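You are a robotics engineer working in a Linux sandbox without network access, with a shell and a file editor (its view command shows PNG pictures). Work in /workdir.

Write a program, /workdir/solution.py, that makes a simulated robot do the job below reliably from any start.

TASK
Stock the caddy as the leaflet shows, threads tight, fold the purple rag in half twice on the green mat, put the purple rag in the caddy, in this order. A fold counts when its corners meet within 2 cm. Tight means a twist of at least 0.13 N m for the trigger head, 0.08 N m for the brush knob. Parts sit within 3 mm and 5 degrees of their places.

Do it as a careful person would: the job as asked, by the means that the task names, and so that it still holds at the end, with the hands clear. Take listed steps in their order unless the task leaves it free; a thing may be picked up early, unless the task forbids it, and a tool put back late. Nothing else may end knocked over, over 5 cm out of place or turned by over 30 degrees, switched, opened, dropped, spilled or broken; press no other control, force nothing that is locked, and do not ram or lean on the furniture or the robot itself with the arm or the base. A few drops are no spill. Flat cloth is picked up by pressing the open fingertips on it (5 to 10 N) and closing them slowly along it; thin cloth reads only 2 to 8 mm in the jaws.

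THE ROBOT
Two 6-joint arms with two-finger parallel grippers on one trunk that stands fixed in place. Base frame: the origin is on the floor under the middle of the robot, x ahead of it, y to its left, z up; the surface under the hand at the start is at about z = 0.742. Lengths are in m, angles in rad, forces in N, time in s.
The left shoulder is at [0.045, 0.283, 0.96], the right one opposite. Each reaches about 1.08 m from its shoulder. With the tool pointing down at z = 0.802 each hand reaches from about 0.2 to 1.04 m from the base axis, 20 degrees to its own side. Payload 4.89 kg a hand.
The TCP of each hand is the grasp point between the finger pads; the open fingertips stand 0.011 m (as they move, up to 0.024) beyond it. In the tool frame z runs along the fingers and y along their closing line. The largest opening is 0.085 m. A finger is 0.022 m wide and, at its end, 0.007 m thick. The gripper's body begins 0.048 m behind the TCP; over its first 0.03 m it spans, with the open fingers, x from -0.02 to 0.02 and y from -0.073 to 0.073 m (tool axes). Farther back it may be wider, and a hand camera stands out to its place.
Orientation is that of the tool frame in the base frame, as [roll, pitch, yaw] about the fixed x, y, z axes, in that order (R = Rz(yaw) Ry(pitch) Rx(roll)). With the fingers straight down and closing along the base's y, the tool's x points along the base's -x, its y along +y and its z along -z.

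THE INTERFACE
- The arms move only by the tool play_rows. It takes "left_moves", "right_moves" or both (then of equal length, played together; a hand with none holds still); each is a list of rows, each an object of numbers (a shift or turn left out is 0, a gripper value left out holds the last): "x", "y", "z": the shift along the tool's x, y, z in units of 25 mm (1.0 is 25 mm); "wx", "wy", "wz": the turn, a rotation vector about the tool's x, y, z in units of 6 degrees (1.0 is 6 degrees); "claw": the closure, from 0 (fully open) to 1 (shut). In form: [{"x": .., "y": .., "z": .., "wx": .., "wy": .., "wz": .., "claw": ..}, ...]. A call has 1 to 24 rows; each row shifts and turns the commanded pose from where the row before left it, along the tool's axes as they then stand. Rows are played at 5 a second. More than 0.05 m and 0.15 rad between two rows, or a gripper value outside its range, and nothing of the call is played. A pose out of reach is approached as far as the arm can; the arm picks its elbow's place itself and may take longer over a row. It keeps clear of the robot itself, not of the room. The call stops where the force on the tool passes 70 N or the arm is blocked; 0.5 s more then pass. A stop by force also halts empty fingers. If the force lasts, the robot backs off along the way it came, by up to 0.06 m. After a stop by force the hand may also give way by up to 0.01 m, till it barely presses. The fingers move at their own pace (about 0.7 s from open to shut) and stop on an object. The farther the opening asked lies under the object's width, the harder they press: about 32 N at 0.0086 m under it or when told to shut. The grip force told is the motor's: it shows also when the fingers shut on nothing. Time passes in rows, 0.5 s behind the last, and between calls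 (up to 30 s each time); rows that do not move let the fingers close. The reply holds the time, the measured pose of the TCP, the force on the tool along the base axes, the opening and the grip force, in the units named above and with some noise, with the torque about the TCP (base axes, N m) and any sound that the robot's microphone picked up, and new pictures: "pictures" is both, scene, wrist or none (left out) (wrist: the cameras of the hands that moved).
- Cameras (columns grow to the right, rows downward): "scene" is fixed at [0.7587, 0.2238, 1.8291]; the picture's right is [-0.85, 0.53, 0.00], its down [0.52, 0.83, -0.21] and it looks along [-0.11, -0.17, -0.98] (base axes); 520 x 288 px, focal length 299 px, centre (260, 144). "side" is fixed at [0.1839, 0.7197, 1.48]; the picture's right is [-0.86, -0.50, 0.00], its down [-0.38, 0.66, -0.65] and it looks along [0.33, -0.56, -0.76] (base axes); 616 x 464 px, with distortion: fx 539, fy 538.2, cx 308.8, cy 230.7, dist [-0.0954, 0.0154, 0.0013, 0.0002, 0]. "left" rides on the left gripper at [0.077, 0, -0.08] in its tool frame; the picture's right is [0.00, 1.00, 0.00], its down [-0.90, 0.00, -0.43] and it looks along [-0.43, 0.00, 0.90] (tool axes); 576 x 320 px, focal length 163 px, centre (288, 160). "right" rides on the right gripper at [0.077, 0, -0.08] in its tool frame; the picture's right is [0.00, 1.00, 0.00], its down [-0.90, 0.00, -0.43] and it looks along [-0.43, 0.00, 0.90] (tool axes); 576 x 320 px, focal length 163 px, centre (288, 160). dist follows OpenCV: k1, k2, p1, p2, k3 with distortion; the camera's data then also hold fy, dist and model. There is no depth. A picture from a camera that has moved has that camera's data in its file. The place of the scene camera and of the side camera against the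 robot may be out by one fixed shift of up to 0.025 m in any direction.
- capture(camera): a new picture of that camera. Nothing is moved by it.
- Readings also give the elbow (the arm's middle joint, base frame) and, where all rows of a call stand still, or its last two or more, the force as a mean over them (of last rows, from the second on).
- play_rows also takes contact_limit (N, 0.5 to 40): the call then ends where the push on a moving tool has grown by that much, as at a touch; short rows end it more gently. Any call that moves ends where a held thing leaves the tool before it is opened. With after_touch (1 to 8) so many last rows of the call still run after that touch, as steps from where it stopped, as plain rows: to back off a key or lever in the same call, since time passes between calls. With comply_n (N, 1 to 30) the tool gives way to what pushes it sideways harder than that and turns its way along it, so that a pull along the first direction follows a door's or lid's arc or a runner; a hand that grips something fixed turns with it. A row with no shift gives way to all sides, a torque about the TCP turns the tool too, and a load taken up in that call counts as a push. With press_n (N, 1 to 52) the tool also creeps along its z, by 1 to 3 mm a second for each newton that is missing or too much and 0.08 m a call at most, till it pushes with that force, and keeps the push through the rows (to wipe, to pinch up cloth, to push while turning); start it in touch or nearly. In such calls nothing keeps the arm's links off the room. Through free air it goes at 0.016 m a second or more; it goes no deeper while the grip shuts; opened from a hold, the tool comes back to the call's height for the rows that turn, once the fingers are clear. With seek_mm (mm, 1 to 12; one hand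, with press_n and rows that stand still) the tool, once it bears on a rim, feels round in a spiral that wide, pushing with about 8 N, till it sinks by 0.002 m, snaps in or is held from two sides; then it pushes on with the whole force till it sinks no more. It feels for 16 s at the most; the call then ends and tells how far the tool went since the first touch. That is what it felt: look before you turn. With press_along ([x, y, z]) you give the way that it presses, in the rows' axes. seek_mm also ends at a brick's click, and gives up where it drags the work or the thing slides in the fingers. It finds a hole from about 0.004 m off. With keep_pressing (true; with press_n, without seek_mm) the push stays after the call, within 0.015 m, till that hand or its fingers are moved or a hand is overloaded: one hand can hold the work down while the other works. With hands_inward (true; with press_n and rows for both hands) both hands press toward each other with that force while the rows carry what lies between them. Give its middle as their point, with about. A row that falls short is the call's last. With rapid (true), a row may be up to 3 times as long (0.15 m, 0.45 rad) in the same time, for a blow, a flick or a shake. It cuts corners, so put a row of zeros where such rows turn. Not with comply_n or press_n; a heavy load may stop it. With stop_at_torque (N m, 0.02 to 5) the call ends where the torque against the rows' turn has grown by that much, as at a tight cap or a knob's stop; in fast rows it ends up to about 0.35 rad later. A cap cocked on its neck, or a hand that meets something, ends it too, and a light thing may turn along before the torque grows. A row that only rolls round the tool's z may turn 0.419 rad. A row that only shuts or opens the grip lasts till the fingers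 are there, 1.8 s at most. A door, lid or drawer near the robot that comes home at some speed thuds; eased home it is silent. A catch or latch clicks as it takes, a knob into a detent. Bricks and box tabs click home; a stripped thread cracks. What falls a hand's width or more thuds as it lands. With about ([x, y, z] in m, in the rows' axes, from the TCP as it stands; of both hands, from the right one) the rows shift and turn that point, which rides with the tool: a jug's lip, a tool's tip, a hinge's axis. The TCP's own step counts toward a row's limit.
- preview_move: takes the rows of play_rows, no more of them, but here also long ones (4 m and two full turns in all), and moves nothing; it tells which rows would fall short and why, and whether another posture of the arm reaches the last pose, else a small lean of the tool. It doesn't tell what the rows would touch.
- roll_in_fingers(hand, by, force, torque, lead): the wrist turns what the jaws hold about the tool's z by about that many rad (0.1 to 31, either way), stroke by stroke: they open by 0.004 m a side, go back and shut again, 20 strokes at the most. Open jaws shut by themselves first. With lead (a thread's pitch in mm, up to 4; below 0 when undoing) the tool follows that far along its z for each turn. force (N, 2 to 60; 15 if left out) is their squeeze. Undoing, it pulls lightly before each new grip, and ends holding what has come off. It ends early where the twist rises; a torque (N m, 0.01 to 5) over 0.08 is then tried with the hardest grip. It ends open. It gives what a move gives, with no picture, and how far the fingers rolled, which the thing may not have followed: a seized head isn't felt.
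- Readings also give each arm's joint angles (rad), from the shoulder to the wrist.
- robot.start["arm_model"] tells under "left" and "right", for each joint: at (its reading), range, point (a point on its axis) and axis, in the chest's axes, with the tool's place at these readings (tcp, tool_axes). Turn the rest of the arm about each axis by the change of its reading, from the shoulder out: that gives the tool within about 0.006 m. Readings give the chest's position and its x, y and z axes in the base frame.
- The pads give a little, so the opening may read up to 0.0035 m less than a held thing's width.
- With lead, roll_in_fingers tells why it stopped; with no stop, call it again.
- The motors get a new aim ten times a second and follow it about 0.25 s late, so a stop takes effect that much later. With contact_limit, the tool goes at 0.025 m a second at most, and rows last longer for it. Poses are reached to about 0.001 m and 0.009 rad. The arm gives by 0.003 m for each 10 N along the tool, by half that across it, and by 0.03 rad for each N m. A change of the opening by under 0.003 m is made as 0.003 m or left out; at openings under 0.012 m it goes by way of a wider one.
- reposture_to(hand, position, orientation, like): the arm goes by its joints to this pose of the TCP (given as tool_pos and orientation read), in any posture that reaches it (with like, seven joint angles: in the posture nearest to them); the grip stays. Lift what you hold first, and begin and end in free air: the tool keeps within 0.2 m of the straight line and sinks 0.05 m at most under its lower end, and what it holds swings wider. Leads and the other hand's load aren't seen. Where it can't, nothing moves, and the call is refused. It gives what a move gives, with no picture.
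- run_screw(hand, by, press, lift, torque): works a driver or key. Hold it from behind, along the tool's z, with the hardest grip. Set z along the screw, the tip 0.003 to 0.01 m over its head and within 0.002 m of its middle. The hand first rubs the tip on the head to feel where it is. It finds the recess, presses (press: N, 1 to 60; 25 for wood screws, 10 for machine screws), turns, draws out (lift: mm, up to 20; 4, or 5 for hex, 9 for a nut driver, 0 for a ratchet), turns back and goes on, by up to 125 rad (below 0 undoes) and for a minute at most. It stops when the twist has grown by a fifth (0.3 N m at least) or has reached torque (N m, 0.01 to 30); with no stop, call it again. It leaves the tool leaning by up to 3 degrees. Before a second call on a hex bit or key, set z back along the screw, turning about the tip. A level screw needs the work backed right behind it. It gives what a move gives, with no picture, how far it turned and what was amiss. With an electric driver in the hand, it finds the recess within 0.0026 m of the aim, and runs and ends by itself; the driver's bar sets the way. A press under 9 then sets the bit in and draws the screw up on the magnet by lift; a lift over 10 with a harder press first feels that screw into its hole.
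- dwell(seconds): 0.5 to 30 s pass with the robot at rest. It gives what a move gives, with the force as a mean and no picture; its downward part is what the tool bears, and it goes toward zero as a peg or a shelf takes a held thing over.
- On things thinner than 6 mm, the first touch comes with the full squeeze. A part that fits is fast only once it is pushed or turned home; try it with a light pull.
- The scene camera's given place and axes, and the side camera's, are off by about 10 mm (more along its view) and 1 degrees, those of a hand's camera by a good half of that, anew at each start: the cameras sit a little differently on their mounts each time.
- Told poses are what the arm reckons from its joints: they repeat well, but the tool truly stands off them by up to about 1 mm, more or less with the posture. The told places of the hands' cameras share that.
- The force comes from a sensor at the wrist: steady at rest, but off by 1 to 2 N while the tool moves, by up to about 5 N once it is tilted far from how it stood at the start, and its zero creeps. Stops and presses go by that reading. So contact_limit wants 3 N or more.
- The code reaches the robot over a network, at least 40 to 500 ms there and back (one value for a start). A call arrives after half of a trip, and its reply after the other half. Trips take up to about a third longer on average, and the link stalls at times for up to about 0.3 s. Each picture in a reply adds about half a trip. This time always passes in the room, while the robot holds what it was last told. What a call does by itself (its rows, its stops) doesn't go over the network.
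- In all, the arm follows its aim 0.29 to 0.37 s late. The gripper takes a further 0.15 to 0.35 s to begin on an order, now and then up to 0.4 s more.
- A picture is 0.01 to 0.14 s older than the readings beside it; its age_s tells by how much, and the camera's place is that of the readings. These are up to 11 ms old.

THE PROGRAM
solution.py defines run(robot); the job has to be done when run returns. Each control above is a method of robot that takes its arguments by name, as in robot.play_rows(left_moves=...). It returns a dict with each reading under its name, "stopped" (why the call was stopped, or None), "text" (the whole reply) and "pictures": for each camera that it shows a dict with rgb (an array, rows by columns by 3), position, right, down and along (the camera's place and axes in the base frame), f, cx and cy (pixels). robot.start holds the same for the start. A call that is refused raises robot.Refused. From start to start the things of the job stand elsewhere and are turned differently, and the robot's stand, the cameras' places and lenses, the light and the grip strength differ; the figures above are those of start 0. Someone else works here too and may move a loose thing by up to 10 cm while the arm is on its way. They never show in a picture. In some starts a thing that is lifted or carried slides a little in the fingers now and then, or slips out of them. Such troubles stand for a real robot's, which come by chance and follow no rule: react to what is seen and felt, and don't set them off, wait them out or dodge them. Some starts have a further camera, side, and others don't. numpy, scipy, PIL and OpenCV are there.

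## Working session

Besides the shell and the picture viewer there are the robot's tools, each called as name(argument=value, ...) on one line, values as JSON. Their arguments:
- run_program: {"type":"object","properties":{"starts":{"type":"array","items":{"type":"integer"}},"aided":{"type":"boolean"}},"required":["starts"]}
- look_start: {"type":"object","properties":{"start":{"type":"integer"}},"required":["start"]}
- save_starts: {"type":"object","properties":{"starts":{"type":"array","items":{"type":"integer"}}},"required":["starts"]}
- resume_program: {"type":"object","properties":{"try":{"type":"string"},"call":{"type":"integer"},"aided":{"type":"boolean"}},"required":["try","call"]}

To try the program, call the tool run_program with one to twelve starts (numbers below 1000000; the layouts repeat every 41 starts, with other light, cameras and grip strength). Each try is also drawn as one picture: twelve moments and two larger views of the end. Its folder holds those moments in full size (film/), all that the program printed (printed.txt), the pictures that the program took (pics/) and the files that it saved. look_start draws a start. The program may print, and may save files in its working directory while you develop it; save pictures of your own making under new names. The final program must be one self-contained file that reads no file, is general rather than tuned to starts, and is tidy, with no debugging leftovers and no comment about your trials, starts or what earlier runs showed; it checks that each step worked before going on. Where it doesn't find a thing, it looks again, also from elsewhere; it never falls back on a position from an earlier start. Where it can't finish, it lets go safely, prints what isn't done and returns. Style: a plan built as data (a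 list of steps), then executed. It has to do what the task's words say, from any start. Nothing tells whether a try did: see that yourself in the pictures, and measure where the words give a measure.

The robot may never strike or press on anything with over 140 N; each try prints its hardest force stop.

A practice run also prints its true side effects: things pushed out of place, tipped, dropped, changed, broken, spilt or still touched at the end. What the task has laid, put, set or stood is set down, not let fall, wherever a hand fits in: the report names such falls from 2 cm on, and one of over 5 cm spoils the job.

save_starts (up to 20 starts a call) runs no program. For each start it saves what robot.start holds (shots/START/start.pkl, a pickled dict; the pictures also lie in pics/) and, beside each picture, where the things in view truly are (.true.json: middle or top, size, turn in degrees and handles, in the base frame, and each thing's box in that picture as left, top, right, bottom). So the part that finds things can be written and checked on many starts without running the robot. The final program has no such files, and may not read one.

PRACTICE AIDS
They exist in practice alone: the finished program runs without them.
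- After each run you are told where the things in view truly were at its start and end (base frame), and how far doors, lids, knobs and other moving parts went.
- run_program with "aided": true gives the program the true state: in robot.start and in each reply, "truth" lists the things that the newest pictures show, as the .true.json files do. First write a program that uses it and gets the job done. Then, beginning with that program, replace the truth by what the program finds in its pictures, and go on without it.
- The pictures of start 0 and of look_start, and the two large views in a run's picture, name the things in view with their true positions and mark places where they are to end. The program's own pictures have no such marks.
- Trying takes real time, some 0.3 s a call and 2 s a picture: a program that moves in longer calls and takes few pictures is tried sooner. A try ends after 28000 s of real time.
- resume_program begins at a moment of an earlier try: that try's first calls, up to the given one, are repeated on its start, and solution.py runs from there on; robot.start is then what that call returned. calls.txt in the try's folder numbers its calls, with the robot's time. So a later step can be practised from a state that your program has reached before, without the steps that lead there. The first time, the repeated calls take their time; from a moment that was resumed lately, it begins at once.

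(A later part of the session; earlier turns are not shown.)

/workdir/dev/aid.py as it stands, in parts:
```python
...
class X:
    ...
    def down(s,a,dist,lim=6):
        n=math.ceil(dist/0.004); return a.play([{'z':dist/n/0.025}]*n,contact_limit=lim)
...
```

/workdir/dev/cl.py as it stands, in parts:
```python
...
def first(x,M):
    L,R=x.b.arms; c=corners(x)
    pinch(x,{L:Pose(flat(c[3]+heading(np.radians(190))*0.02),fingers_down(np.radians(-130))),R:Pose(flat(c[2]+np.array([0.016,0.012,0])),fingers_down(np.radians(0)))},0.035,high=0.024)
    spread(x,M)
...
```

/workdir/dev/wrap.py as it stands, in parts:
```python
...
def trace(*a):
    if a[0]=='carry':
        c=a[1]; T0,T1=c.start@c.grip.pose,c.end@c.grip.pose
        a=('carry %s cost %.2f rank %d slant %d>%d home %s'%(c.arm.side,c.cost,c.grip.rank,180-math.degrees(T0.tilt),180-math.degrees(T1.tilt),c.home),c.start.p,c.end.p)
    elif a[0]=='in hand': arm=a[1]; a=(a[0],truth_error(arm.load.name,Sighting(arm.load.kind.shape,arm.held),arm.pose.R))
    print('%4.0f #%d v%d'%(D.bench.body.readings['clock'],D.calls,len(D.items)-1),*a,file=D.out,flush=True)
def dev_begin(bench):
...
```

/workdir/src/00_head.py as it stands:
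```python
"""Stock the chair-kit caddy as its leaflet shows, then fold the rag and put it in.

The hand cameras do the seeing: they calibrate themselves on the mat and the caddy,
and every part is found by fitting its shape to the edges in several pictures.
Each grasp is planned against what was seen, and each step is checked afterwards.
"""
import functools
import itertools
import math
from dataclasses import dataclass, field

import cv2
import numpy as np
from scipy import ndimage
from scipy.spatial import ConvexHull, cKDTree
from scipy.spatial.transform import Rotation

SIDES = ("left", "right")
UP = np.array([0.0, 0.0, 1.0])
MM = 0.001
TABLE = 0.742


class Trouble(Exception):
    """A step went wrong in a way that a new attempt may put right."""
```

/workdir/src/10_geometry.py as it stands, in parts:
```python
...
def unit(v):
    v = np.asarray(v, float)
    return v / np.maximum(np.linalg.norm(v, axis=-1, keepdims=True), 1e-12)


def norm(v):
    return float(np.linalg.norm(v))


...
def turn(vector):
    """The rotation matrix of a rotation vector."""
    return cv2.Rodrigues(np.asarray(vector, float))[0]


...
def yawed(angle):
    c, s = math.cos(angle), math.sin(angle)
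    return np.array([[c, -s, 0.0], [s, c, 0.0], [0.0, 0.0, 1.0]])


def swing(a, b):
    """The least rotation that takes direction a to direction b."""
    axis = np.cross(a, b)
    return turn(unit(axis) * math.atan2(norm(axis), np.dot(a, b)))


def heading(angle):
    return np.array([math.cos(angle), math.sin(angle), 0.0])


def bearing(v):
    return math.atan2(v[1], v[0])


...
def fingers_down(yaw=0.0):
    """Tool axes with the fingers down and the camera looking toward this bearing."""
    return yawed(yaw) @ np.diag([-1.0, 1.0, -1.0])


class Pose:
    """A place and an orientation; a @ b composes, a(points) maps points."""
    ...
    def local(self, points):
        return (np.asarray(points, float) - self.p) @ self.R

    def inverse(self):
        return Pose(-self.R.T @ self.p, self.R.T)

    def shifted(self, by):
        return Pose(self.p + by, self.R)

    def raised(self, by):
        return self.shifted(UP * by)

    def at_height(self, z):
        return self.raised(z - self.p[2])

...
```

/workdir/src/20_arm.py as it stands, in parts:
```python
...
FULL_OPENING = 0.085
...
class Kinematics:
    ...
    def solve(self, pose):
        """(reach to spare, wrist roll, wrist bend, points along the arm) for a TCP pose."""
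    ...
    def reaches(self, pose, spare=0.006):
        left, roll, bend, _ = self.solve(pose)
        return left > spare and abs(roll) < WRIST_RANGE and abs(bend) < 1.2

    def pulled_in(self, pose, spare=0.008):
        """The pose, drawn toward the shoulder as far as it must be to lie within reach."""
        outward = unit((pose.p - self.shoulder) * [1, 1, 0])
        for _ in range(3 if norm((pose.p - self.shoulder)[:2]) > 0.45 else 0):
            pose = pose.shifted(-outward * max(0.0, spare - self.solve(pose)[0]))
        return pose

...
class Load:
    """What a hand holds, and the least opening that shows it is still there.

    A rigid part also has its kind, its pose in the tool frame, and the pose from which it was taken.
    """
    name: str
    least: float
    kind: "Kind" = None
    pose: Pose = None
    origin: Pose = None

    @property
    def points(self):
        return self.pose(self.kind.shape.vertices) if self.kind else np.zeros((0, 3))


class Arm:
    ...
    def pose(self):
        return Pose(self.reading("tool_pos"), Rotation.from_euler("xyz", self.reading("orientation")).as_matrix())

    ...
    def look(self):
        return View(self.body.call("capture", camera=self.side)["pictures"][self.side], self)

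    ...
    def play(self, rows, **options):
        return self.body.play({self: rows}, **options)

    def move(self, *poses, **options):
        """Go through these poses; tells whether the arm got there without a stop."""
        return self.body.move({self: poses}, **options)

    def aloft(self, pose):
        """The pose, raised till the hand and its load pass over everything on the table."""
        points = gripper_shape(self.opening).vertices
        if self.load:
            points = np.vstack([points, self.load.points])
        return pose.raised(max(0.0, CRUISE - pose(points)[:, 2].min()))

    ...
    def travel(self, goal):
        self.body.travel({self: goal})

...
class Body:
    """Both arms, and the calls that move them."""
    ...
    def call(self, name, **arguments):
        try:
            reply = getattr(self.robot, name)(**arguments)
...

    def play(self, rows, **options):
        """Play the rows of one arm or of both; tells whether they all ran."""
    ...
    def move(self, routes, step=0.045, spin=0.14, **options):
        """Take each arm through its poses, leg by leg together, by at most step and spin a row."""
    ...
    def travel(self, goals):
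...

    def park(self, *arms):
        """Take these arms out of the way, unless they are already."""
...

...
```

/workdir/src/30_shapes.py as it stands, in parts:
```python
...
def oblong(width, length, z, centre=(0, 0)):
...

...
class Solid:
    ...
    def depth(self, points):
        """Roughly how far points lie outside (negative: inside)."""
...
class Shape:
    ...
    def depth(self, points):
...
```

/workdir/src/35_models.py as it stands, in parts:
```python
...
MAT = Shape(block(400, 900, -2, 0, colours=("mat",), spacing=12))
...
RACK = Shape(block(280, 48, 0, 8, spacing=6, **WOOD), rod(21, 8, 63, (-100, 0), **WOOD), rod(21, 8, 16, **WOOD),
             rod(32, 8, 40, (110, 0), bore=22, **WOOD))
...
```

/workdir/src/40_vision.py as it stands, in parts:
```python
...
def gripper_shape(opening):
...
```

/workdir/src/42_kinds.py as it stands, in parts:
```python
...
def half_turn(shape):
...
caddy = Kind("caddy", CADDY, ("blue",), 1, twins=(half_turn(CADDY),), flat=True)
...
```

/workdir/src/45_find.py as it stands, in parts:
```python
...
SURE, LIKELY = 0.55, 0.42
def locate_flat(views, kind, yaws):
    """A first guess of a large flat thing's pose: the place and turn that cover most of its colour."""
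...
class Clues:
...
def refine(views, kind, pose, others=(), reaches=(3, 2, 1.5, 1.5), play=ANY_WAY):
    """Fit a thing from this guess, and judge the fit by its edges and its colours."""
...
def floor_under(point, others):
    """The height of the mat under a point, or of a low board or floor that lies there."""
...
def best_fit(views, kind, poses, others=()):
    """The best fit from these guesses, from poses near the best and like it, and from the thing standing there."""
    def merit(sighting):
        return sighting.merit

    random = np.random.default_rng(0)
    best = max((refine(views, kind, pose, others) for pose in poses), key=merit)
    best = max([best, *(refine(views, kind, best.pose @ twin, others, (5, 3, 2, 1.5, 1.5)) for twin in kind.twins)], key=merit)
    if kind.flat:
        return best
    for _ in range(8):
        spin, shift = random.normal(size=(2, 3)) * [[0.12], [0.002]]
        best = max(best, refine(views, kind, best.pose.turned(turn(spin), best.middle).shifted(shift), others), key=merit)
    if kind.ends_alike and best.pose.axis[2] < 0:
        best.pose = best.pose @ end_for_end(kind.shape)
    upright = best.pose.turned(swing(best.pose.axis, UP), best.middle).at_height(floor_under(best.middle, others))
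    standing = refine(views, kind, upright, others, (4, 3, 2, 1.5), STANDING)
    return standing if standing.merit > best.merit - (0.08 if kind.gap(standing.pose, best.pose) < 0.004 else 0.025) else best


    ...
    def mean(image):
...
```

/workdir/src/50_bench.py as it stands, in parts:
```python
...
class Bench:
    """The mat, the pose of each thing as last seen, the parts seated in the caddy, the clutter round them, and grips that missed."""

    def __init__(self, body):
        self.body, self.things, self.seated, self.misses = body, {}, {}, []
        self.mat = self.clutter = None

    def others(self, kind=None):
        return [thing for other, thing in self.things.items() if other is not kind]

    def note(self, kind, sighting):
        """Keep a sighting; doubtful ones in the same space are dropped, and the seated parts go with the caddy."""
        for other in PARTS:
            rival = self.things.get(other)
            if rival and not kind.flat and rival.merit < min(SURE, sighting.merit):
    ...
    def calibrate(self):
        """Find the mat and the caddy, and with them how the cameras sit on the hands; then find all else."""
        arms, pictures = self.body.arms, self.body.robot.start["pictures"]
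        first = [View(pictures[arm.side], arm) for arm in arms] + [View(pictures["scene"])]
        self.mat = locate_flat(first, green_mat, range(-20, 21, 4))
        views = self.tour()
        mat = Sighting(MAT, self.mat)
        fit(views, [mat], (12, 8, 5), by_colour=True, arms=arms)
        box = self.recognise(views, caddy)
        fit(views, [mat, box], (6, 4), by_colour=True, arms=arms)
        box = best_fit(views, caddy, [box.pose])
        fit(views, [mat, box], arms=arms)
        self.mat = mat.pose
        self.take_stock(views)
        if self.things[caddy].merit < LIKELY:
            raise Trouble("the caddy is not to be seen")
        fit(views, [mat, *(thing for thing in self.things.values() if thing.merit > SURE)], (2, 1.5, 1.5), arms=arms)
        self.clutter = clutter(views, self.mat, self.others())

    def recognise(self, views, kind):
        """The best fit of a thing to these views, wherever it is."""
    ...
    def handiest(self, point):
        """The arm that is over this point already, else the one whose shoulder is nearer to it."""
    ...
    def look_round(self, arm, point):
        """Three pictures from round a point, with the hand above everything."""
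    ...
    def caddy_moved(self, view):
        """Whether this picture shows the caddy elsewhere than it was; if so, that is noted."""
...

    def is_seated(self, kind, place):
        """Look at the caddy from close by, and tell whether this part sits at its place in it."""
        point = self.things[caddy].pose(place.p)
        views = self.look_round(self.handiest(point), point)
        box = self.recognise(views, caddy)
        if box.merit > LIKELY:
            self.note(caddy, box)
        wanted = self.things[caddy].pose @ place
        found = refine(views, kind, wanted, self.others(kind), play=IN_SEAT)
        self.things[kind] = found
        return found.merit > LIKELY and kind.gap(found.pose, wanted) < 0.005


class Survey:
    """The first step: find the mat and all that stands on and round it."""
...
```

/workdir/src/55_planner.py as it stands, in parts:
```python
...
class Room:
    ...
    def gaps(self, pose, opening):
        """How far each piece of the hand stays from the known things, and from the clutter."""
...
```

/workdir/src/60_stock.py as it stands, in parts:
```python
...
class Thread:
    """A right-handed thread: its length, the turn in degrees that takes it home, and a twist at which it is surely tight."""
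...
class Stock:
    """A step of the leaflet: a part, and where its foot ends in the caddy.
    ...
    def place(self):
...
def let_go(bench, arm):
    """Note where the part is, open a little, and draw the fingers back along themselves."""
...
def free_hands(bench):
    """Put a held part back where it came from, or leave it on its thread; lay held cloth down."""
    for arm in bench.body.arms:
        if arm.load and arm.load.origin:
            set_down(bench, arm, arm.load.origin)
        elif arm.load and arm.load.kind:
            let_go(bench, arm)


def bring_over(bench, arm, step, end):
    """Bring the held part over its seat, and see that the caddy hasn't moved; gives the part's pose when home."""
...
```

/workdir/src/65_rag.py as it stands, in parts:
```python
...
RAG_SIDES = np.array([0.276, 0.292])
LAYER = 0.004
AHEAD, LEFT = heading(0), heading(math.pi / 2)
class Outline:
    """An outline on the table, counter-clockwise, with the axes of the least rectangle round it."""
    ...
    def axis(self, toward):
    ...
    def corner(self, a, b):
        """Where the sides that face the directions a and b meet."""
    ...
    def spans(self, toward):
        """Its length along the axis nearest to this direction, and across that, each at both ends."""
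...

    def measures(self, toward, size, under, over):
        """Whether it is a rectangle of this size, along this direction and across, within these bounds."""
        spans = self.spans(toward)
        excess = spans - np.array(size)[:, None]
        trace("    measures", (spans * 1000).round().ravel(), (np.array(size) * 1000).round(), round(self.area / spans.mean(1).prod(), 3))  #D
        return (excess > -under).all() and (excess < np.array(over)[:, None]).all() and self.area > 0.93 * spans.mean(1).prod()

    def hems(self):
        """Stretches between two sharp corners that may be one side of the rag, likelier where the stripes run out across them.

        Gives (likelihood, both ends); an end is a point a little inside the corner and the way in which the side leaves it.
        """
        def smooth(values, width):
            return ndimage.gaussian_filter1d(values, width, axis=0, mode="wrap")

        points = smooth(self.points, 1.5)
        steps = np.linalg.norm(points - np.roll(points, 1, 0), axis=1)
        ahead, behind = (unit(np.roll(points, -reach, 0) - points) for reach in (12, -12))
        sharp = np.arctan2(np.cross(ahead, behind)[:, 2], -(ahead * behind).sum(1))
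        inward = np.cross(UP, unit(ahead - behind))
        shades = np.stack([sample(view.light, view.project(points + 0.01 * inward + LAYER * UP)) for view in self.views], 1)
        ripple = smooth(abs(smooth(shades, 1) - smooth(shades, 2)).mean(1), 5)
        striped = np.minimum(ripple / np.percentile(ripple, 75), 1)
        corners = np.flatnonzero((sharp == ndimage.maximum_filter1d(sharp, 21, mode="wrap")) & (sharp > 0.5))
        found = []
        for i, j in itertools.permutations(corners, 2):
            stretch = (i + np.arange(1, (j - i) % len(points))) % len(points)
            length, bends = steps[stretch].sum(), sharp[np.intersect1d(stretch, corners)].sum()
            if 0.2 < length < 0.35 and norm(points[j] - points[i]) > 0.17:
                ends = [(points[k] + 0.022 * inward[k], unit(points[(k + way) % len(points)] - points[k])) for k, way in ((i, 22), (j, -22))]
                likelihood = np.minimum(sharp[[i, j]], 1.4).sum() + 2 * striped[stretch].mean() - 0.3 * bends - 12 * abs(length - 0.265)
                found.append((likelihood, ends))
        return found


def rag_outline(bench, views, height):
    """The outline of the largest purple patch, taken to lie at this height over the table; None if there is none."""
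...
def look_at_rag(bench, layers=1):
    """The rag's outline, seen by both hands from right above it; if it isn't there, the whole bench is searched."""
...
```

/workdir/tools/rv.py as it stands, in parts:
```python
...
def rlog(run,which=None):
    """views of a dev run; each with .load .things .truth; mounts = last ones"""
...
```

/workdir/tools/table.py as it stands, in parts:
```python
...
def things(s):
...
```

```bash
cd /workdir; export OMP_NUM_THREADS=1 OPENBLAS_NUM_THREADS=1; sed -i 's/length, bends = steps\[stretch\].sum(), sharp\[np.intersect1d(stretch, corners)\].sum()/length, bends = steps[stretch].sum(), (sharp[np.intersect1d(stretch, corners)] ** 2).sum()/; s/- 0.3 \* bends/- 0.4 * bends/' src/65_rag.py; cat > tools/t24.py <<'EOF'
exec(open('tools/rv.py').read().split("if __name__")[0])
run='025_start141'; b,V=rlog(run,list(range(11))); views=[V[i] for i in range(10)]; v=V[10]; bench=Bench(b); bench.mat=v.mat
print(v.things[rack].pose.p,v.things[rack].pose.yaw)
bench.things={caddy:v.things[caddy]}
r=bench.recognise(views,rack); print(r.merit,r.score,r.pose.p,r.pose.yaw)
for P in (v.things[rack].pose,v.things[rack].pose@half_turn(RACK)):
    r=refine(views,rack,P,bench.others()); print(r.merit,r.score,r.pose.p,r.pose.yaw)
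print(locate_flat(views,rack,range(0,180,4)).p)
EOF
python tools/t24.py; grep -h "found rack" runs/02[45]*/dev.txt | cut -c1-120 | sort -k8 | head -40 | awk '{print $7,$8,$9,$10,$11,$12}' | tr '\n' ';'
```

```text
[0.5538 0.4499 0.742 ] -3.141082033356616
0.5452869312782094 0.5198906615256828 [0.5537 0.4499 0.742 ] -3.1410015375489415
0.5427929452308582 0.5150207904426666 [0.5539 0.4499 0.742 ] -3.140996001340719
0.6525895218598069 0.6753546390702563 [0.5495 0.45   0.742 ] 0.0010038547508830732
[0.555 0.445 0.742]
merit 0.53 [0.754 0.298 0.773] tilt;merit 0.55 [0.554 0.45 0.774] tilt;merit 0.60 [0.549 0.4 0.774] tilt;merit 0.60 [0.751 0.4 0.773] tilt;merit 0.61 [0.75 0.4 0.773] tilt;merit 0.61 [0.751 0.4 0.773] tilt;merit 0.61 [0.751 0.4 0.773] tilt;merit 0.61 [0.751 0.4 0.773] tilt;merit 0.63 [0.599 0.499 0.773] tilt;merit 0.63 [0.599 0.499 0.773] tilt;merit 0.63 [0.599 0.499 0.773] tilt;merit 0.64 [0.599 0.497 0.773] tilt;merit 0.64 [0.599 0.499 0.773] tilt;merit 0.64 [0.599 0.499 0.773] tilt;merit 0.64 [0.699 0.301 0.773] tilt;merit 0.64 [0.751 0.35 0.773] tilt;merit 0.64 [0.751 0.35 0.774] tilt;merit 0.64 [0.751 0.4 0.773] tilt;merit 0.65 [0.548 0.401 0.774] tilt;merit 0.65 [0.549 0.45 0.774] tilt;merit 0.65 [0.75 0.298 0.773] tilt;merit 0.65 [0.751 0.35 0.773] tilt;merit 0.65 [0.751 0.35 0.773] tilt;merit 0.65 [0.751 0.35 0.773] tilt;merit 0.65 [0.751 0.35 0.773] tilt;merit 0.65 [0.751 0.35 0.774] tilt;merit 0.65 [0.751 0.35 0.774] tilt;merit 0.65 [0.751 0.35 0.774] tilt;merit 0.66 [0.548 0.4 0.774] tilt;merit 0.66 [0.548 0.4 0.774] tilt;merit 0.66 [0.548 0.4 0.774] tilt;merit 0.66 [0.699 0.301 0.773] tilt;merit 0.66 [0.699 0.301 0.773] tilt;merit 0.66 [0.699 0.301 0.773] tilt;merit 0.66 [0.699 0.301 0.773] tilt;merit 0.66 [0.7 0.301 0.773] tilt;merit 0.67 [0.548 0.4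 0.774] tilt;merit 0.67 [0.548 0.4 0.774] tilt;merit 0.67 [0.548 0.4 0.774] tilt;merit 0.67 [0.548 0.401 0.774] tilt;
```

```bash
cd /workdir; export OMP_NUM_THREADS=1 OPENBLAS_NUM_THREADS=1; python - <<'EOF'
def sub(f,a,b):
    s=open(f).read(); assert s.count(a)==1,(f,a,s.count(a)); open(f,'w').write(s.replace(a,b))
sub('src/45_find.py','''    best = max([best, *(refine(views, kind, best.pose @ twin, others, (5, 3, 2, 1.5, 1.5)) for twin in kind.twins)], key=merit)
''','''    for twin, reaches in itertools.product(kind.twins, ((5, 3, 2, 1.5, 1.5), (3, 2, 1.5, 1.5))):
        best = max(best, refine(views, kind, best.pose @ twin, others, reaches), key=merit)
''')
sub('src/00_head.py','''    """A step went wrong in a way that a new attempt may put right."""
''','''    """A step went wrong in a way that a new attempt may put right."""


class Undone(Trouble):
    """What the step before had done no longer holds."""
''')
sub('src/20_arm.py','''    A rigid part also has its kind, its pose in the tool frame, and the pose from which it was taken.
    """
    name: str
    least: float
    kind: "Kind" = None
    pose: Pose = None
    origin: Pose = None

    @property
    def points(self):
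        return self.pose(self.kind.shape.vertices) if self.kind else np.zeros((0, 3))
''','''    A rigid part also has its kind, its pose in the tool frame, and the pose from which it was taken; cloth hangs down.
    """
    name: str
    least: float
    kind: "Kind" = None
    pose: Pose = None
    origin: Pose = None
    hang: float = 0.0

    @property
    def points(self):
        return self.pose(self.kind.shape.vertices) if self.kind else np.array([[0, 0, self.hang]])
''')
sub('src/50_bench.py','''    """The mat, the pose of each thing as last seen, the parts seated in the caddy, the clutter round them, and grips that missed."""

    def __init__(self, body):
        self.body, self.things, self.seated, self.misses = body, {}, {}, []
        self.mat = self.clutter = None
''','''    """The mat, each thing as last seen, the parts seated in the caddy, the clutter, grips that missed, and the rag's folds."""

    def __init__(self, body):
        self.body, self.things, self.seated, self.misses, self.folds = body, {}, {}, [], []
        self.mat = self.clutter = self.rag = None
''')
sub('src/50_bench.py','''        self.clutter = clutter(views, self.mat, self.others())
''','''        self.clutter = clutter(views, self.mat, self.others())
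        self.rag = rag_outline(self, views, LAYER)
''')
sub('src/60_stock.py','''        elif arm.load and arm.load.kind:
            let_go(bench, arm)
''','''        elif arm.load and arm.load.kind:
            let_go(bench, arm)
        elif arm.load:
            drape(bench, arm)
''')
EOF
cat > src/70_cloth.py <<'EOF'


# ---------------------------------------------------------------- handling cloth

FINGERTIPS = 0.024
LEANS = np.radians(sorted(range(-30, 31, 5), key=abs))
HALF_TURNS = (0.0, math.pi)
ANY_TURN = np.radians([0, 180, 45, -45, 90, -90, 135, -135])


def tips(point, facing, wrist=UP):
    """The pose of the fingertips at a point, with the camera looking along facing and the wrist in this direction from them."""
    return Pose(point, swing(UP, unit(wrist)) @ fingers_down(bearing(facing)))


@dataclass
class Gesture:
    """A way for the fingertips of one hand, as tool poses, and how awkward it is.

    All along it the hand is turned about the fingers by the same twist.
    """
    cost: float
    arm: Arm
    twist: float
    poses: list


class ClothRoom(Room):
    """The room round the hands once nothing stands on the mat but the known things."""

    def __init__(self, bench):
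        super().__init__(bench)
        self.clutter = self.clutter[MAT.depth(self.mat.local(self.clutter) * [1, 1, 0]) > 0.015]

    def poised(self, arm, tip, opening):
        """The tool with its fingertips at this pose, leaning about the closing line as little as reach and room allow: (lean, pose)."""
        for lean in LEANS:
            pose = tip @ Pose([np.clip(0.04 * lean, -0.009, 0.009), 0, 0], turn([0, -lean, 0])) @ Pose(-FINGERTIPS * UP)
            if arm.kin.reaches(pose, 0.012) and arm.kin.reaches(pose.raised(0.03)):
                known, clutter = self.gaps(pose.raised(0.005), opening)
                if known.min() > 0.004 and clutter.min() > 0:
                    return abs(lean), pose
        return math.inf, None

    def gestures(self, arm, way, opening, twists=HALF_TURNS):
        """The gestures by which this arm can go this way."""
        found = []
        for twist in twists:
            leans, poses = [], []
            for tip in way:
                lean, pose = self.poised(arm, tip @ Pose(R=yawed(twist)), opening)
                if not pose or poses and abs(arm.kin.solve(pose)[1] - arm.kin.solve(poses[-1])[1]) > math.pi:
                    break
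                leans.append(lean), poses.append(pose)
            else:
                cost = 2 * leans[0] + max(leans) + 0.15 * (twist != 0) + 0.4 * abs(math.sin(twist))
                found.append(Gesture(cost, arm, twist, poses))
        return found

    def together(self, ways, opening, twists=HALF_TURNS):
        """The easiest gestures for these ways, one for each arm, that keep the hands apart; None if there are none."""
        def apart(a, b):
            hand = gripper_shape(opening)
            return all(hand.depth(p.local(q(hand.surface[::3]))).min() > 0.03 for p, q in zip(a.poses, b.poses))

        choices = sorted(itertools.product(*(self.gestures(arm, way, opening, twists) for arm, way in ways.items())), key=awkwardness)
        return next((choice for choice in choices if len(choice) == 1 or apart(*choice)), None)


def awkwardness(gestures):
    return sum(gesture.cost for gesture in gestures) if gestures else math.inf


def perform(body, gestures, first=0, last=None, step=0.02):
    """Go through a stretch of these gestures together."""
    if not body.move({gesture.arm: gesture.poses[first:last] for gesture in gestures}, step=step):
        raise Trouble(f"a hand was stopped with the rag ({body.readings['stopped']})")


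def pinch(body, gestures, opening, force=7, least=0.0012):
    """Come down where these gestures begin, press the open fingertips on the cloth, and close them slowly along it."""
    goals, claw = {gesture.arm: gesture.poses[0] for gesture in gestures}, 1 - opening / FULL_OPENING
    body.park(*(arm for arm in body.arms if arm not in goals))
    body.play({arm: [{"claw": claw}] for arm in goals})
    body.travel({arm: goal.raised(0.028) for arm, goal in goals.items()})
    for arm, goal in goals.items():
        arm.move(goal.raised(-0.008), step=0.004, contact_limit=4)
        closures = [claw, *np.linspace(claw, 1, 8), 1.0, 1.0]
        arm.play([{"claw": float(closure)} for closure in closures], press_n=force, press_along=(-arm.pose.R[2]).tolist())
        trace("pinch", arm, goal)  #D
        if arm.opening < least:
            body.call("dwell", seconds=0.5)
        if arm.opening < least:
            release(body, list(goals), opening)
            raise Trouble(f"the {arm.side} hand didn't get hold of the rag")
        arm.load = Load("rag", 0.0006)


def release(body, arms, opening):
    """Open these hands, and draw the fingers back along themselves."""
    for arm in arms:
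        arm.load = None
    body.play({arm: [{"claw": 1 - opening / FULL_OPENING}] for arm in arms})
    body.move({arm: [arm.kin.pulled_in(arm.pose.shifted(-0.05 * arm.pose.axis))] for arm in arms}, step=0.015)


def laying(middle, aside, facing):
    """The way of a hand that holds the hanging rag by a corner, and lays it down away from the robot."""
    return [tips(middle + AHEAD * ahead + LEFT * aside + UP * height, facing)
            for ahead, height in ((-0.133, 0.31), (-0.153, 0.275), (-0.113, 0.25), (0.015, 0.131), (0.142, 0.012))]


def drape(bench, arm):
    """Lay the rag out on the mat from wherever one hand holds it; a second hand lets go first."""
    body, other = bench.body, bench.body.other(arm)
    if other.load:
        release(body, [other], 0.03)
    if arm.pose.p[2] > TABLE + 0.07:
        body.park(other)
        way = laying(work_place(bench) - 0.03 * AHEAD, 0.0, AHEAD)
        gestures = ClothRoom(bench).together({arm: [way[0].raised(0.06), *way[2:]]}, 0.035, ANY_TURN)
        if gestures:
            arm.travel(gestures[0].poses[0])
            perform(body, gestures)
        else:
            arm.move(arm.pose.at_height(TABLE + 0.04), step=0.005, contact_limit=5)
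    release(body, [arm], 0.035)


def work_place(bench):
    """The middle of the place on the mat where the rag is easiest to lay out and to fold."""
    room, body, half = ClothRoom(bench), bench.body, RAG_SIDES[::-1] / 2
    ahead = np.clip(0.64 - bench.mat.p[0], -0.04, 0.03)
    rated = []
    for aside in np.arange(-0.28, 0.03, 0.02):
        middle = bench.mat([ahead, aside, 0])
        if (abs(room.known - middle)[:, :2] < half + 0.02).all(1).any():
            continue
        flat, halved = (Outline(oblong(share * 2 * half[0], 2 * half[1], 0, middle[:2] - [(1 - share) * half[0], 0])) for share in (1, 0.5))
        ways = {arm: laying(middle, side * 0.125, -side * LEFT)[::2] for arm, side in zip(body.arms, (1, -1))}
        cost = awkwardness(room.together(ways, 0.035)) + awkwardness(FIRST_FOLD.choose(room, body, flat, -AHEAD, 4)[0])
        cost += awkwardness(SECOND_FOLD.choose(room, body, halved, -AHEAD, 4)[0])
        crowding = 0.002 / np.linalg.norm(np.maximum(abs(room.known - middle)[:, :2] - half, 0), axis=1).min()
        rated.append((min(cost, 9) + crowding + 0.2 * abs(middle[1]), middle))
    return min(rated, key=lambda item: item[0], default=(0, bench.mat([ahead, -0.28, 0])))[1]


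def lies_folded(bench, rag, times):
    """Whether the rag lies flat on the mat or, if it has been folded so many times, with its layers edge on edge."""
    if times > len(bench.folds) or MAT.depth(bench.mat.local(rag.points)).max() > 0.004:
        return False
    if not times:
        return any(rag.measures(AHEAD, size, 0.014, (0.014, 0.014)) for size in (RAG_SIDES, RAG_SIDES[::-1]))
    toward, size = bench.folds[times - 1]
    return rag.measures(toward, size, 0.012, (0.011, 0.013))


class RagStep:
    """A step with the rag; after a trouble it begins with empty hands, and with the caddy seen afresh."""

    def recover(self, bench):
        free_hands(bench)
        bench.see_caddy(bench.things[caddy].middle)


class Spread(RagStep):
    """Lay the rag out flat: take both ends of one side, let it hang, pull that side taut, and draw it down over the mat."""

    def __str__(self):
        return "spread the rag on the mat"

    def do(self, bench):
        rag, bench.folds = look_at_rag(bench), []
        for _ in range(3):
            room = ClothRoom(bench)
            if lies_folded(bench, rag, 0) and FIRST_FOLD.choose(room, bench.body, rag, -AHEAD, 4)[0]:
                return
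            middle = work_place(bench)
            gestures = self.choose(bench, room, rag, middle)
            trace("spread", middle, gestures)  #D
            if gestures:
                self.lay_out(bench, gestures)
            else:
                self.shake_out(bench, room, rag)
            bench.rag = Outline(oblong(*RAG_SIDES, 0, middle[:2]))
            rag = look_at_rag(bench)
        if not lies_folded(bench, rag, 0):
            raise Trouble("the rag doesn't lie flat")

    def choose(self, bench, room, rag, middle):
        """The gestures for the likeliest side that both hands can get at; grips that were tried before count against it."""
        rated = []
        for likelihood, ends in sorted(rag.hems(), key=lambda hem: -hem[0])[:5]:
            ends.sort(key=lambda end: -end[0] @ (LEFT + 0.3 * AHEAD))
            ways = {}
            for arm, side, (point, along) in zip(bench.body.arms, (1, -1), ends):
                lay = laying(middle, side * 0.125, -side * LEFT)
                hang = lay[0].shifted(-side * 0.035 * LEFT)
                halfway = tips((point + hang.p) / 2 + 0.07 * UP, along - 1.05 * side * LEFT)
                ways[arm] = [tips(point, along), tips(point + 0.05 * UP, along), halfway, hang, *lay]
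            gestures = room.together(ways, 0.035, ANY_TURN)
            tried = sum(norm(miss.p - point)< 0.04 for miss in bench.misses for point, _ in ends)
            rated += [(likelihood - 0.4 * awkwardness(gestures) - 0.2 * tried, gestures)] if gestures else []
            trace("   hem %.2f" % likelihood, ends[0][0][:2], ends[1][0][:2], awkwardness(gestures), tried)  #D
        rating, gestures = max(rated, key=lambda item: item[0], default=(0, None))
        return gestures if rating > 2.2 else None

    def lay_out(self, bench, gestures):
        body = bench.body
        bench.misses += [gesture.poses[0] for gesture in gestures]
        pinch(body, gestures, 0.035)
        perform(body, gestures, 1, 2)
        perform(body, gestures, 2, 4, step=0.03)
        body.play({arm: [{"x": 0.0}] * 3 for arm in body.arms})
        body.move({arm: [arm.pose.shifted(side * 0.06 * LEFT)] for arm, side in zip(body.arms, (1, -1))}, step=0.004, contact_limit=3)
        for gesture, side in zip(gestures, (1, -1)):
            slack = (gesture.arm.pose.p - gesture.poses[4].p) @ LEFT - side * 0.003
            gesture.poses = [gesture.arm.kin.pulled_in(pose.shifted(slack * LEFT)) for pose in gesture.poses]
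            trace("   slack", round(slack * 1000))  #D
        perform(body, gestures, 5)
        release(body, body.arms, 0.034)

    def shake_out(self, bench, room, rag):
        """Lift the rag by one hand, near its edge, and lay it down anew."""
        random = np.random.default_rng(len(bench.misses))
        for point in sorted(rag.points[::15], key=lambda point: random.normal(0, 0.02) - norm(point - rag.middle)):
            inward = unit(rag.middle - point)
            point = (point + 0.025 * inward) * [1, 1, 0] + UP * floor_under(point, bench.others())
            way = [tips(point + height * UP, inward) for height in (0, 0.06, 0.15)]
            gestures = min((room.together({arm: way}, 0.04, ANY_TURN) for arm in bench.body.arms), key=awkwardness)
            if gestures:
                bench.misses.append(gestures[0].poses[0])
                pinch(bench.body, gestures, 0.04)
                perform(bench.body, gestures, 1)
                return drape(bench, gestures[0].arm)
        raise Trouble("no hand can get at the rag")


@dataclass
class Fold(RagStep):
    """A fold in half: the first by both hands toward the robot, the second by one hand across it.

    The fingers take the edge this far from its free corner, with one of them just outside it. They let go short of the
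    other edge and a little above it, since the cloth unrolls from them.
    """
    number: int
    opening: float
    inset: float
    short: float
    above: float
    let_go: float

    def __str__(self):
        return f"fold the rag the {('first', 'second')[self.number - 1]} time"

    def spot(self, rag, edge, side, inside):
        """A point by the corner between the edge and the side that face these directions."""
        return rag.corner(edge, side) - edge * inside - side * self.inset

    def arc(self, start, end, toward, side, count=13):
        shares = np.linspace(0, 1, count)
        return [tips(start + (end - start) * (1 - math.cos(math.pi * t)) / 2 + UP * (0.085 * math.sin(math.pi * t) + self.above * t),
                     -side, UP + toward * math.tan(0.6 * t)) for t in shares]

    def choose(self, room, body, rag, front, count=13):
        """The easiest gestures for this fold, its direction, and the side at which each hand works."""
        front = rag.axis(front)
        left = np.cross(front, UP)
        options = [(front, {body.left: left, body.right: -left}, 0.0)] if self.number == 1 else [
            (toward, {arm: front}, 0.3 * (toward @ left < 0) + 0.05 * (arm is body.left)) for toward in (left, -left) for arm in body.arms]
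        rated = []
        for toward, sides, extra in options:
            ways = {arm: self.arc(self.spot(rag, -toward, side, self.opening / 2 - 0.003), self.spot(rag, toward, side, self.short), toward, side, count)
                    for arm, side in sides.items()}
            gestures = room.together(ways, self.opening)
            rated.append((awkwardness(gestures) + extra, gestures, toward, sides))
        return min(rated, key=lambda item: item[0])[1:]

    def do(self, bench):
        body, room, rag = bench.body, ClothRoom(bench), look_at_rag(bench, 2 ** (self.number - 1))
        if not lies_folded(bench, rag, self.number - 1):
            raise Undone("the rag no longer lies ready")
        gestures, toward, sides = self.choose(room, body, rag, bench.folds[0][0] if self.number > 1 else -AHEAD)
        trace("fold", toward, gestures)  #D
        if not gestures:
            raise Undone("the hands can't get at the rag's edge")
        bench.folds[self.number - 1:] = [(toward, rag.spans(toward).mean(1) * [0.5, 1])]
        pinch(body, gestures, self.opening)
        perform(body, gestures, 1, 7)
        # The pinch has dragged the rag, so the other edge is seen afresh on the way.
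        now = rag_outline(bench, [arm.look() for arm in sides], LAYER * self.number)
        for gesture in gestures if now else ():
            side = sides[gesture.arm]
            before = rag.corner(toward, side)
            near = now.points[np.linalg.norm(now.points - before, axis=1) < 0.06]
            drag = Outline(near).corner(toward, side) - before if len(near) > 20 else -toward * self.opening / 2
            trace("drag", drag @ toward, drag @ side, before + drag)  #D
            drag = toward * np.clip(drag @ toward, -0.03, 0.005) + side * np.clip(drag @ side, -0.015, 0.015)
            gesture.poses[7:] = [pose.shifted(drag * min(1.0, (i + 1) / 4)) for i, pose in enumerate(gesture.poses[7:])]
        perform(body, gestures, 7)
        release(body, list(sides), self.let_go)
        bench.rag = Outline(rag.points + toward * RAG_SIDES.mean() / 4)
        if not lies_folded(bench, look_at_rag(bench, 2 ** self.number), self.number):
            raise Trouble("the corners don't meet")


FIRST_FOLD = Fold(1, opening=0.032, inset=0.012, short=0.03, above=0.014, let_go=0.025)
SECOND_FOLD = Fold(2, opening=0.04, inset=0.05, short=0.035, above=0.022, let_go=0.025)


@dataclass
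class Stow(RagStep):
    """Carry the folded rag by all its open edges, and lay it in the tray, which has this middle and size in the caddy."""
    middle: tuple
    size: tuple

    def __str__(self):
        return "put the rag in the caddy"

    def ways(self, bench, rag, turned):
        """The ways to take the rag up, and to lay it down with its open edges facing this direction."""
        front, edge = (rag.axis(toward) for toward, _ in bench.folds)
        start = rag.corner(edge, front) - 0.03 * front - 0.026 * edge
        taking = [tips(start - back * edge + height * UP, -front, UP + 0.21 * edge) for back, height in ((0, 0), (0.03, 0.1), (0.06, 0.19))]
        spin = swing(edge, turned) if edge @ turned > -0.99 else yawed(bearing(turned) - bearing(edge))
        end = bench.things[caddy].pose(self.middle) + 0.037 * turned + 0.039 * spin @ front
        laying_in = [Pose(end - back * turned + height * UP, spin @ taking[0].R) for back, height in ((0.11, 0.19), (0.11, 0.125), (0.07, 0.09), (0, 0.016))]
        return taking, laying_in

    def choose(self, bench, rag):
        room, rated = ClothRoom(bench), []
        for arm, quarter in itertools.product(bench.body.arms, range(4)):
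            turned = heading(bench.things[caddy].pose.yaw + quarter * math.pi / 2)
            taking, laying_in = self.ways(bench, rag, turned)
            for twist in HALF_TURNS:
                gestures = room.gestures(arm, taking, 0.06, [twist]) + room.gestures(arm, laying_in, 0.05, [twist])
                if len(gestures) == 2:
                    rolls = [arm.kin.solve(gesture.poses[0])[1] for gesture in gestures]
                    gap = min(next(room.gaps(pose, 0.05))[2:].min() for pose in gestures[1].poses)
                    rated.append((awkwardness(gestures) + 0.05 * abs(rolls[1] - rolls[0]) - 20 * gap + 0.5 * (quarter == 3), gestures))
        if not rated:
            raise Undone("no hand can carry the rag from there to the caddy")
        return min(rated, key=lambda item: item[0])[1]

    def holds_rag(self, bench):
        """Look into the caddy, and tell whether the rag lies folded in its tray."""
        views = bench.see_caddy(bench.things[caddy].pose(self.middle))
        rag = rag_outline(bench, views, self.middle[2] + 3 * LAYER)
        bench.rag = rag or bench.rag
        trace("rag", rag)  #D
        inside = rag and (abs(bench.things[caddy].pose.local(rag.points) - self.middle)[:, :2] < np.array(self.size) / 2 + 0.006).all()
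        return bool(inside) and rag.measures(AHEAD, [RAG_SIDES.mean() / 2] * 2, 0.03, (0.025, 0.025), 0.85)

    def do(self, bench):
        if self.holds_rag(bench):
            return
        body, rag = bench.body, look_at_rag(bench, 4)
        if not lies_folded(bench, rag, 2):
            raise Undone("the rag no longer lies folded")
        taking, laying_in = self.choose(bench, rag)
        trace("stow", [taking, laying_in])  #D
        arm, known = taking.arm, bench.things[caddy].pose
        pinch(body, [taking], 0.06, force=12, least=0.004)
        perform(body, [taking], 1)
        arm.load.hang = 0.15
        arm.travel(arm.kin.pulled_in(arm.aloft(laying_in.poses[0])))
        if bench.caddy_moved(arm.look()):
            moved = bench.things[caddy].pose @ known.inverse()
            laying_in.poses = [arm.kin.pulled_in(moved @ pose) for pose in laying_in.poses]
            arm.travel(arm.kin.pulled_in(arm.aloft(laying_in.poses[0])))
        perform(body, [laying_in])
        release(body, [arm], 0.05)
        if not self.holds_rag(bench):
            raise Trouble("the rag doesn't lie folded in the caddy")
EOF
cat > src/90_main.py <<'EOF'


# ---------------------------------------------------------------- the job

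PLAN = [
    Survey(),
    Stock(bottle, (-0.066, 0.1012, 0.005), rims=(0.0375,)),
    Stock(tube, (-0.066, 0.1012, 0.013), rims=(0.12,)),
    Stock(trigger, (-0.066, 0.1012, 0.12), rims=(0.021, 0.013), sleeve=True, thread=Thread(length=0.0065, degrees=735, twist=0.22)),
    Stock(brush, (0.0048, 0.1012, 0.005), rims=(0.013,)),
    Stock(knob, (0.0048, 0.1012, 0.0385), rims=(0.0125,), sleeve=True, thread=Thread(length=0.0075, degrees=2160, twist=0.15)),
    Stock(handle, (0.07, 0.1012, 0.005), rims=(0.043,)),
    Stock(roll, (0.07, 0.1012, 0.085), rims=(0.0705,), sleeve=True),
    Stock(cover, (0.07, 0.1012, 0.0865), rims=(0.075,), sleeve=True),
    Spread(),
    FIRST_FOLD,
    SECOND_FOLD,
    Stow(middle=(0, -0.042, 0.005), size=(0.194, 0.2)),
]
ATTEMPTS = 6
TIME_LIMIT = 3000


def carry_out(bench, plan):
    """Do the steps in order, trying each again after a trouble; gives those that are left undone."""
    at, troubles, troubled = 0, [0] * len(plan), False
    while at < len(plan) and troubles[at] < ATTEMPTS and bench.body.readings["clock"] < TIME_LIMIT:
        step = plan[at]
        trace("=====", step)  #D
        try:
            if troubled:
                step.recover(bench)
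            step.do(bench)
            at, troubled = at + 1, False
        except Trouble as trouble:
            print(f"{step}: {trouble}")
            trace("TROUBLE", trouble)  #D
            troubles[at] += 1
            at, troubled = (at - 1, False) if isinstance(trouble, Undone) else (at, True)
    return plan[at:]


def run(robot):
    bench = Bench(Body(robot))
    dev_begin(bench)  #D
    left_over = carry_out(bench, PLAN)
    try:
        free_hands(bench)
        bench.body.park(*bench.body.arms)
    except Trouble as trouble:
        print(f"clear the hands: {trouble}")
    print("not done: " + "; ".join(map(str, left_over)) if left_over else "the job is done")
EOF
python - <<'EOF'
def sub(f,a,b):
    s=open(f).read(); assert s.count(a)==1,(f,a,s.count(a)); open(f,'w').write(s.replace(a,b))
sub('/workdir/src/65_rag.py','def measures(self, toward, size, under, over):','def measures(self, toward, size, under, over, fill=0.93):')
sub('/workdir/src/65_rag.py','self.area > 0.93 * spans','self.area > fill * spans')
sub('/workdir/src/50_bench.py','''    def is_seated(self, kind, place):
        """Look at the caddy from close by, and tell whether this part sits at its place in it."""
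        point = self.things[caddy].pose(place.p)
        views = self.look_round(self.handiest(point), point)
        box = self.recognise(views, caddy)
        if box.merit > LIKELY:
            self.note(caddy, box)
        wanted''','''    def see_caddy(self, point):
        """Find the caddy afresh in pictures from round a point of it; gives the pictures."""
        views = self.look_round(self.handiest(point), point)
        box = self.recognise(views, caddy)
        if box.merit > LIKELY:
            self.note(caddy, box)
        return views

    def is_seated(self, kind, place):
        """Look at the caddy from close by, and tell whether this part sits at its place in it."""
        views = self.see_caddy(self.things[caddy].pose(place.p))
        wanted''')
EOF
```

```text
(no output)
```

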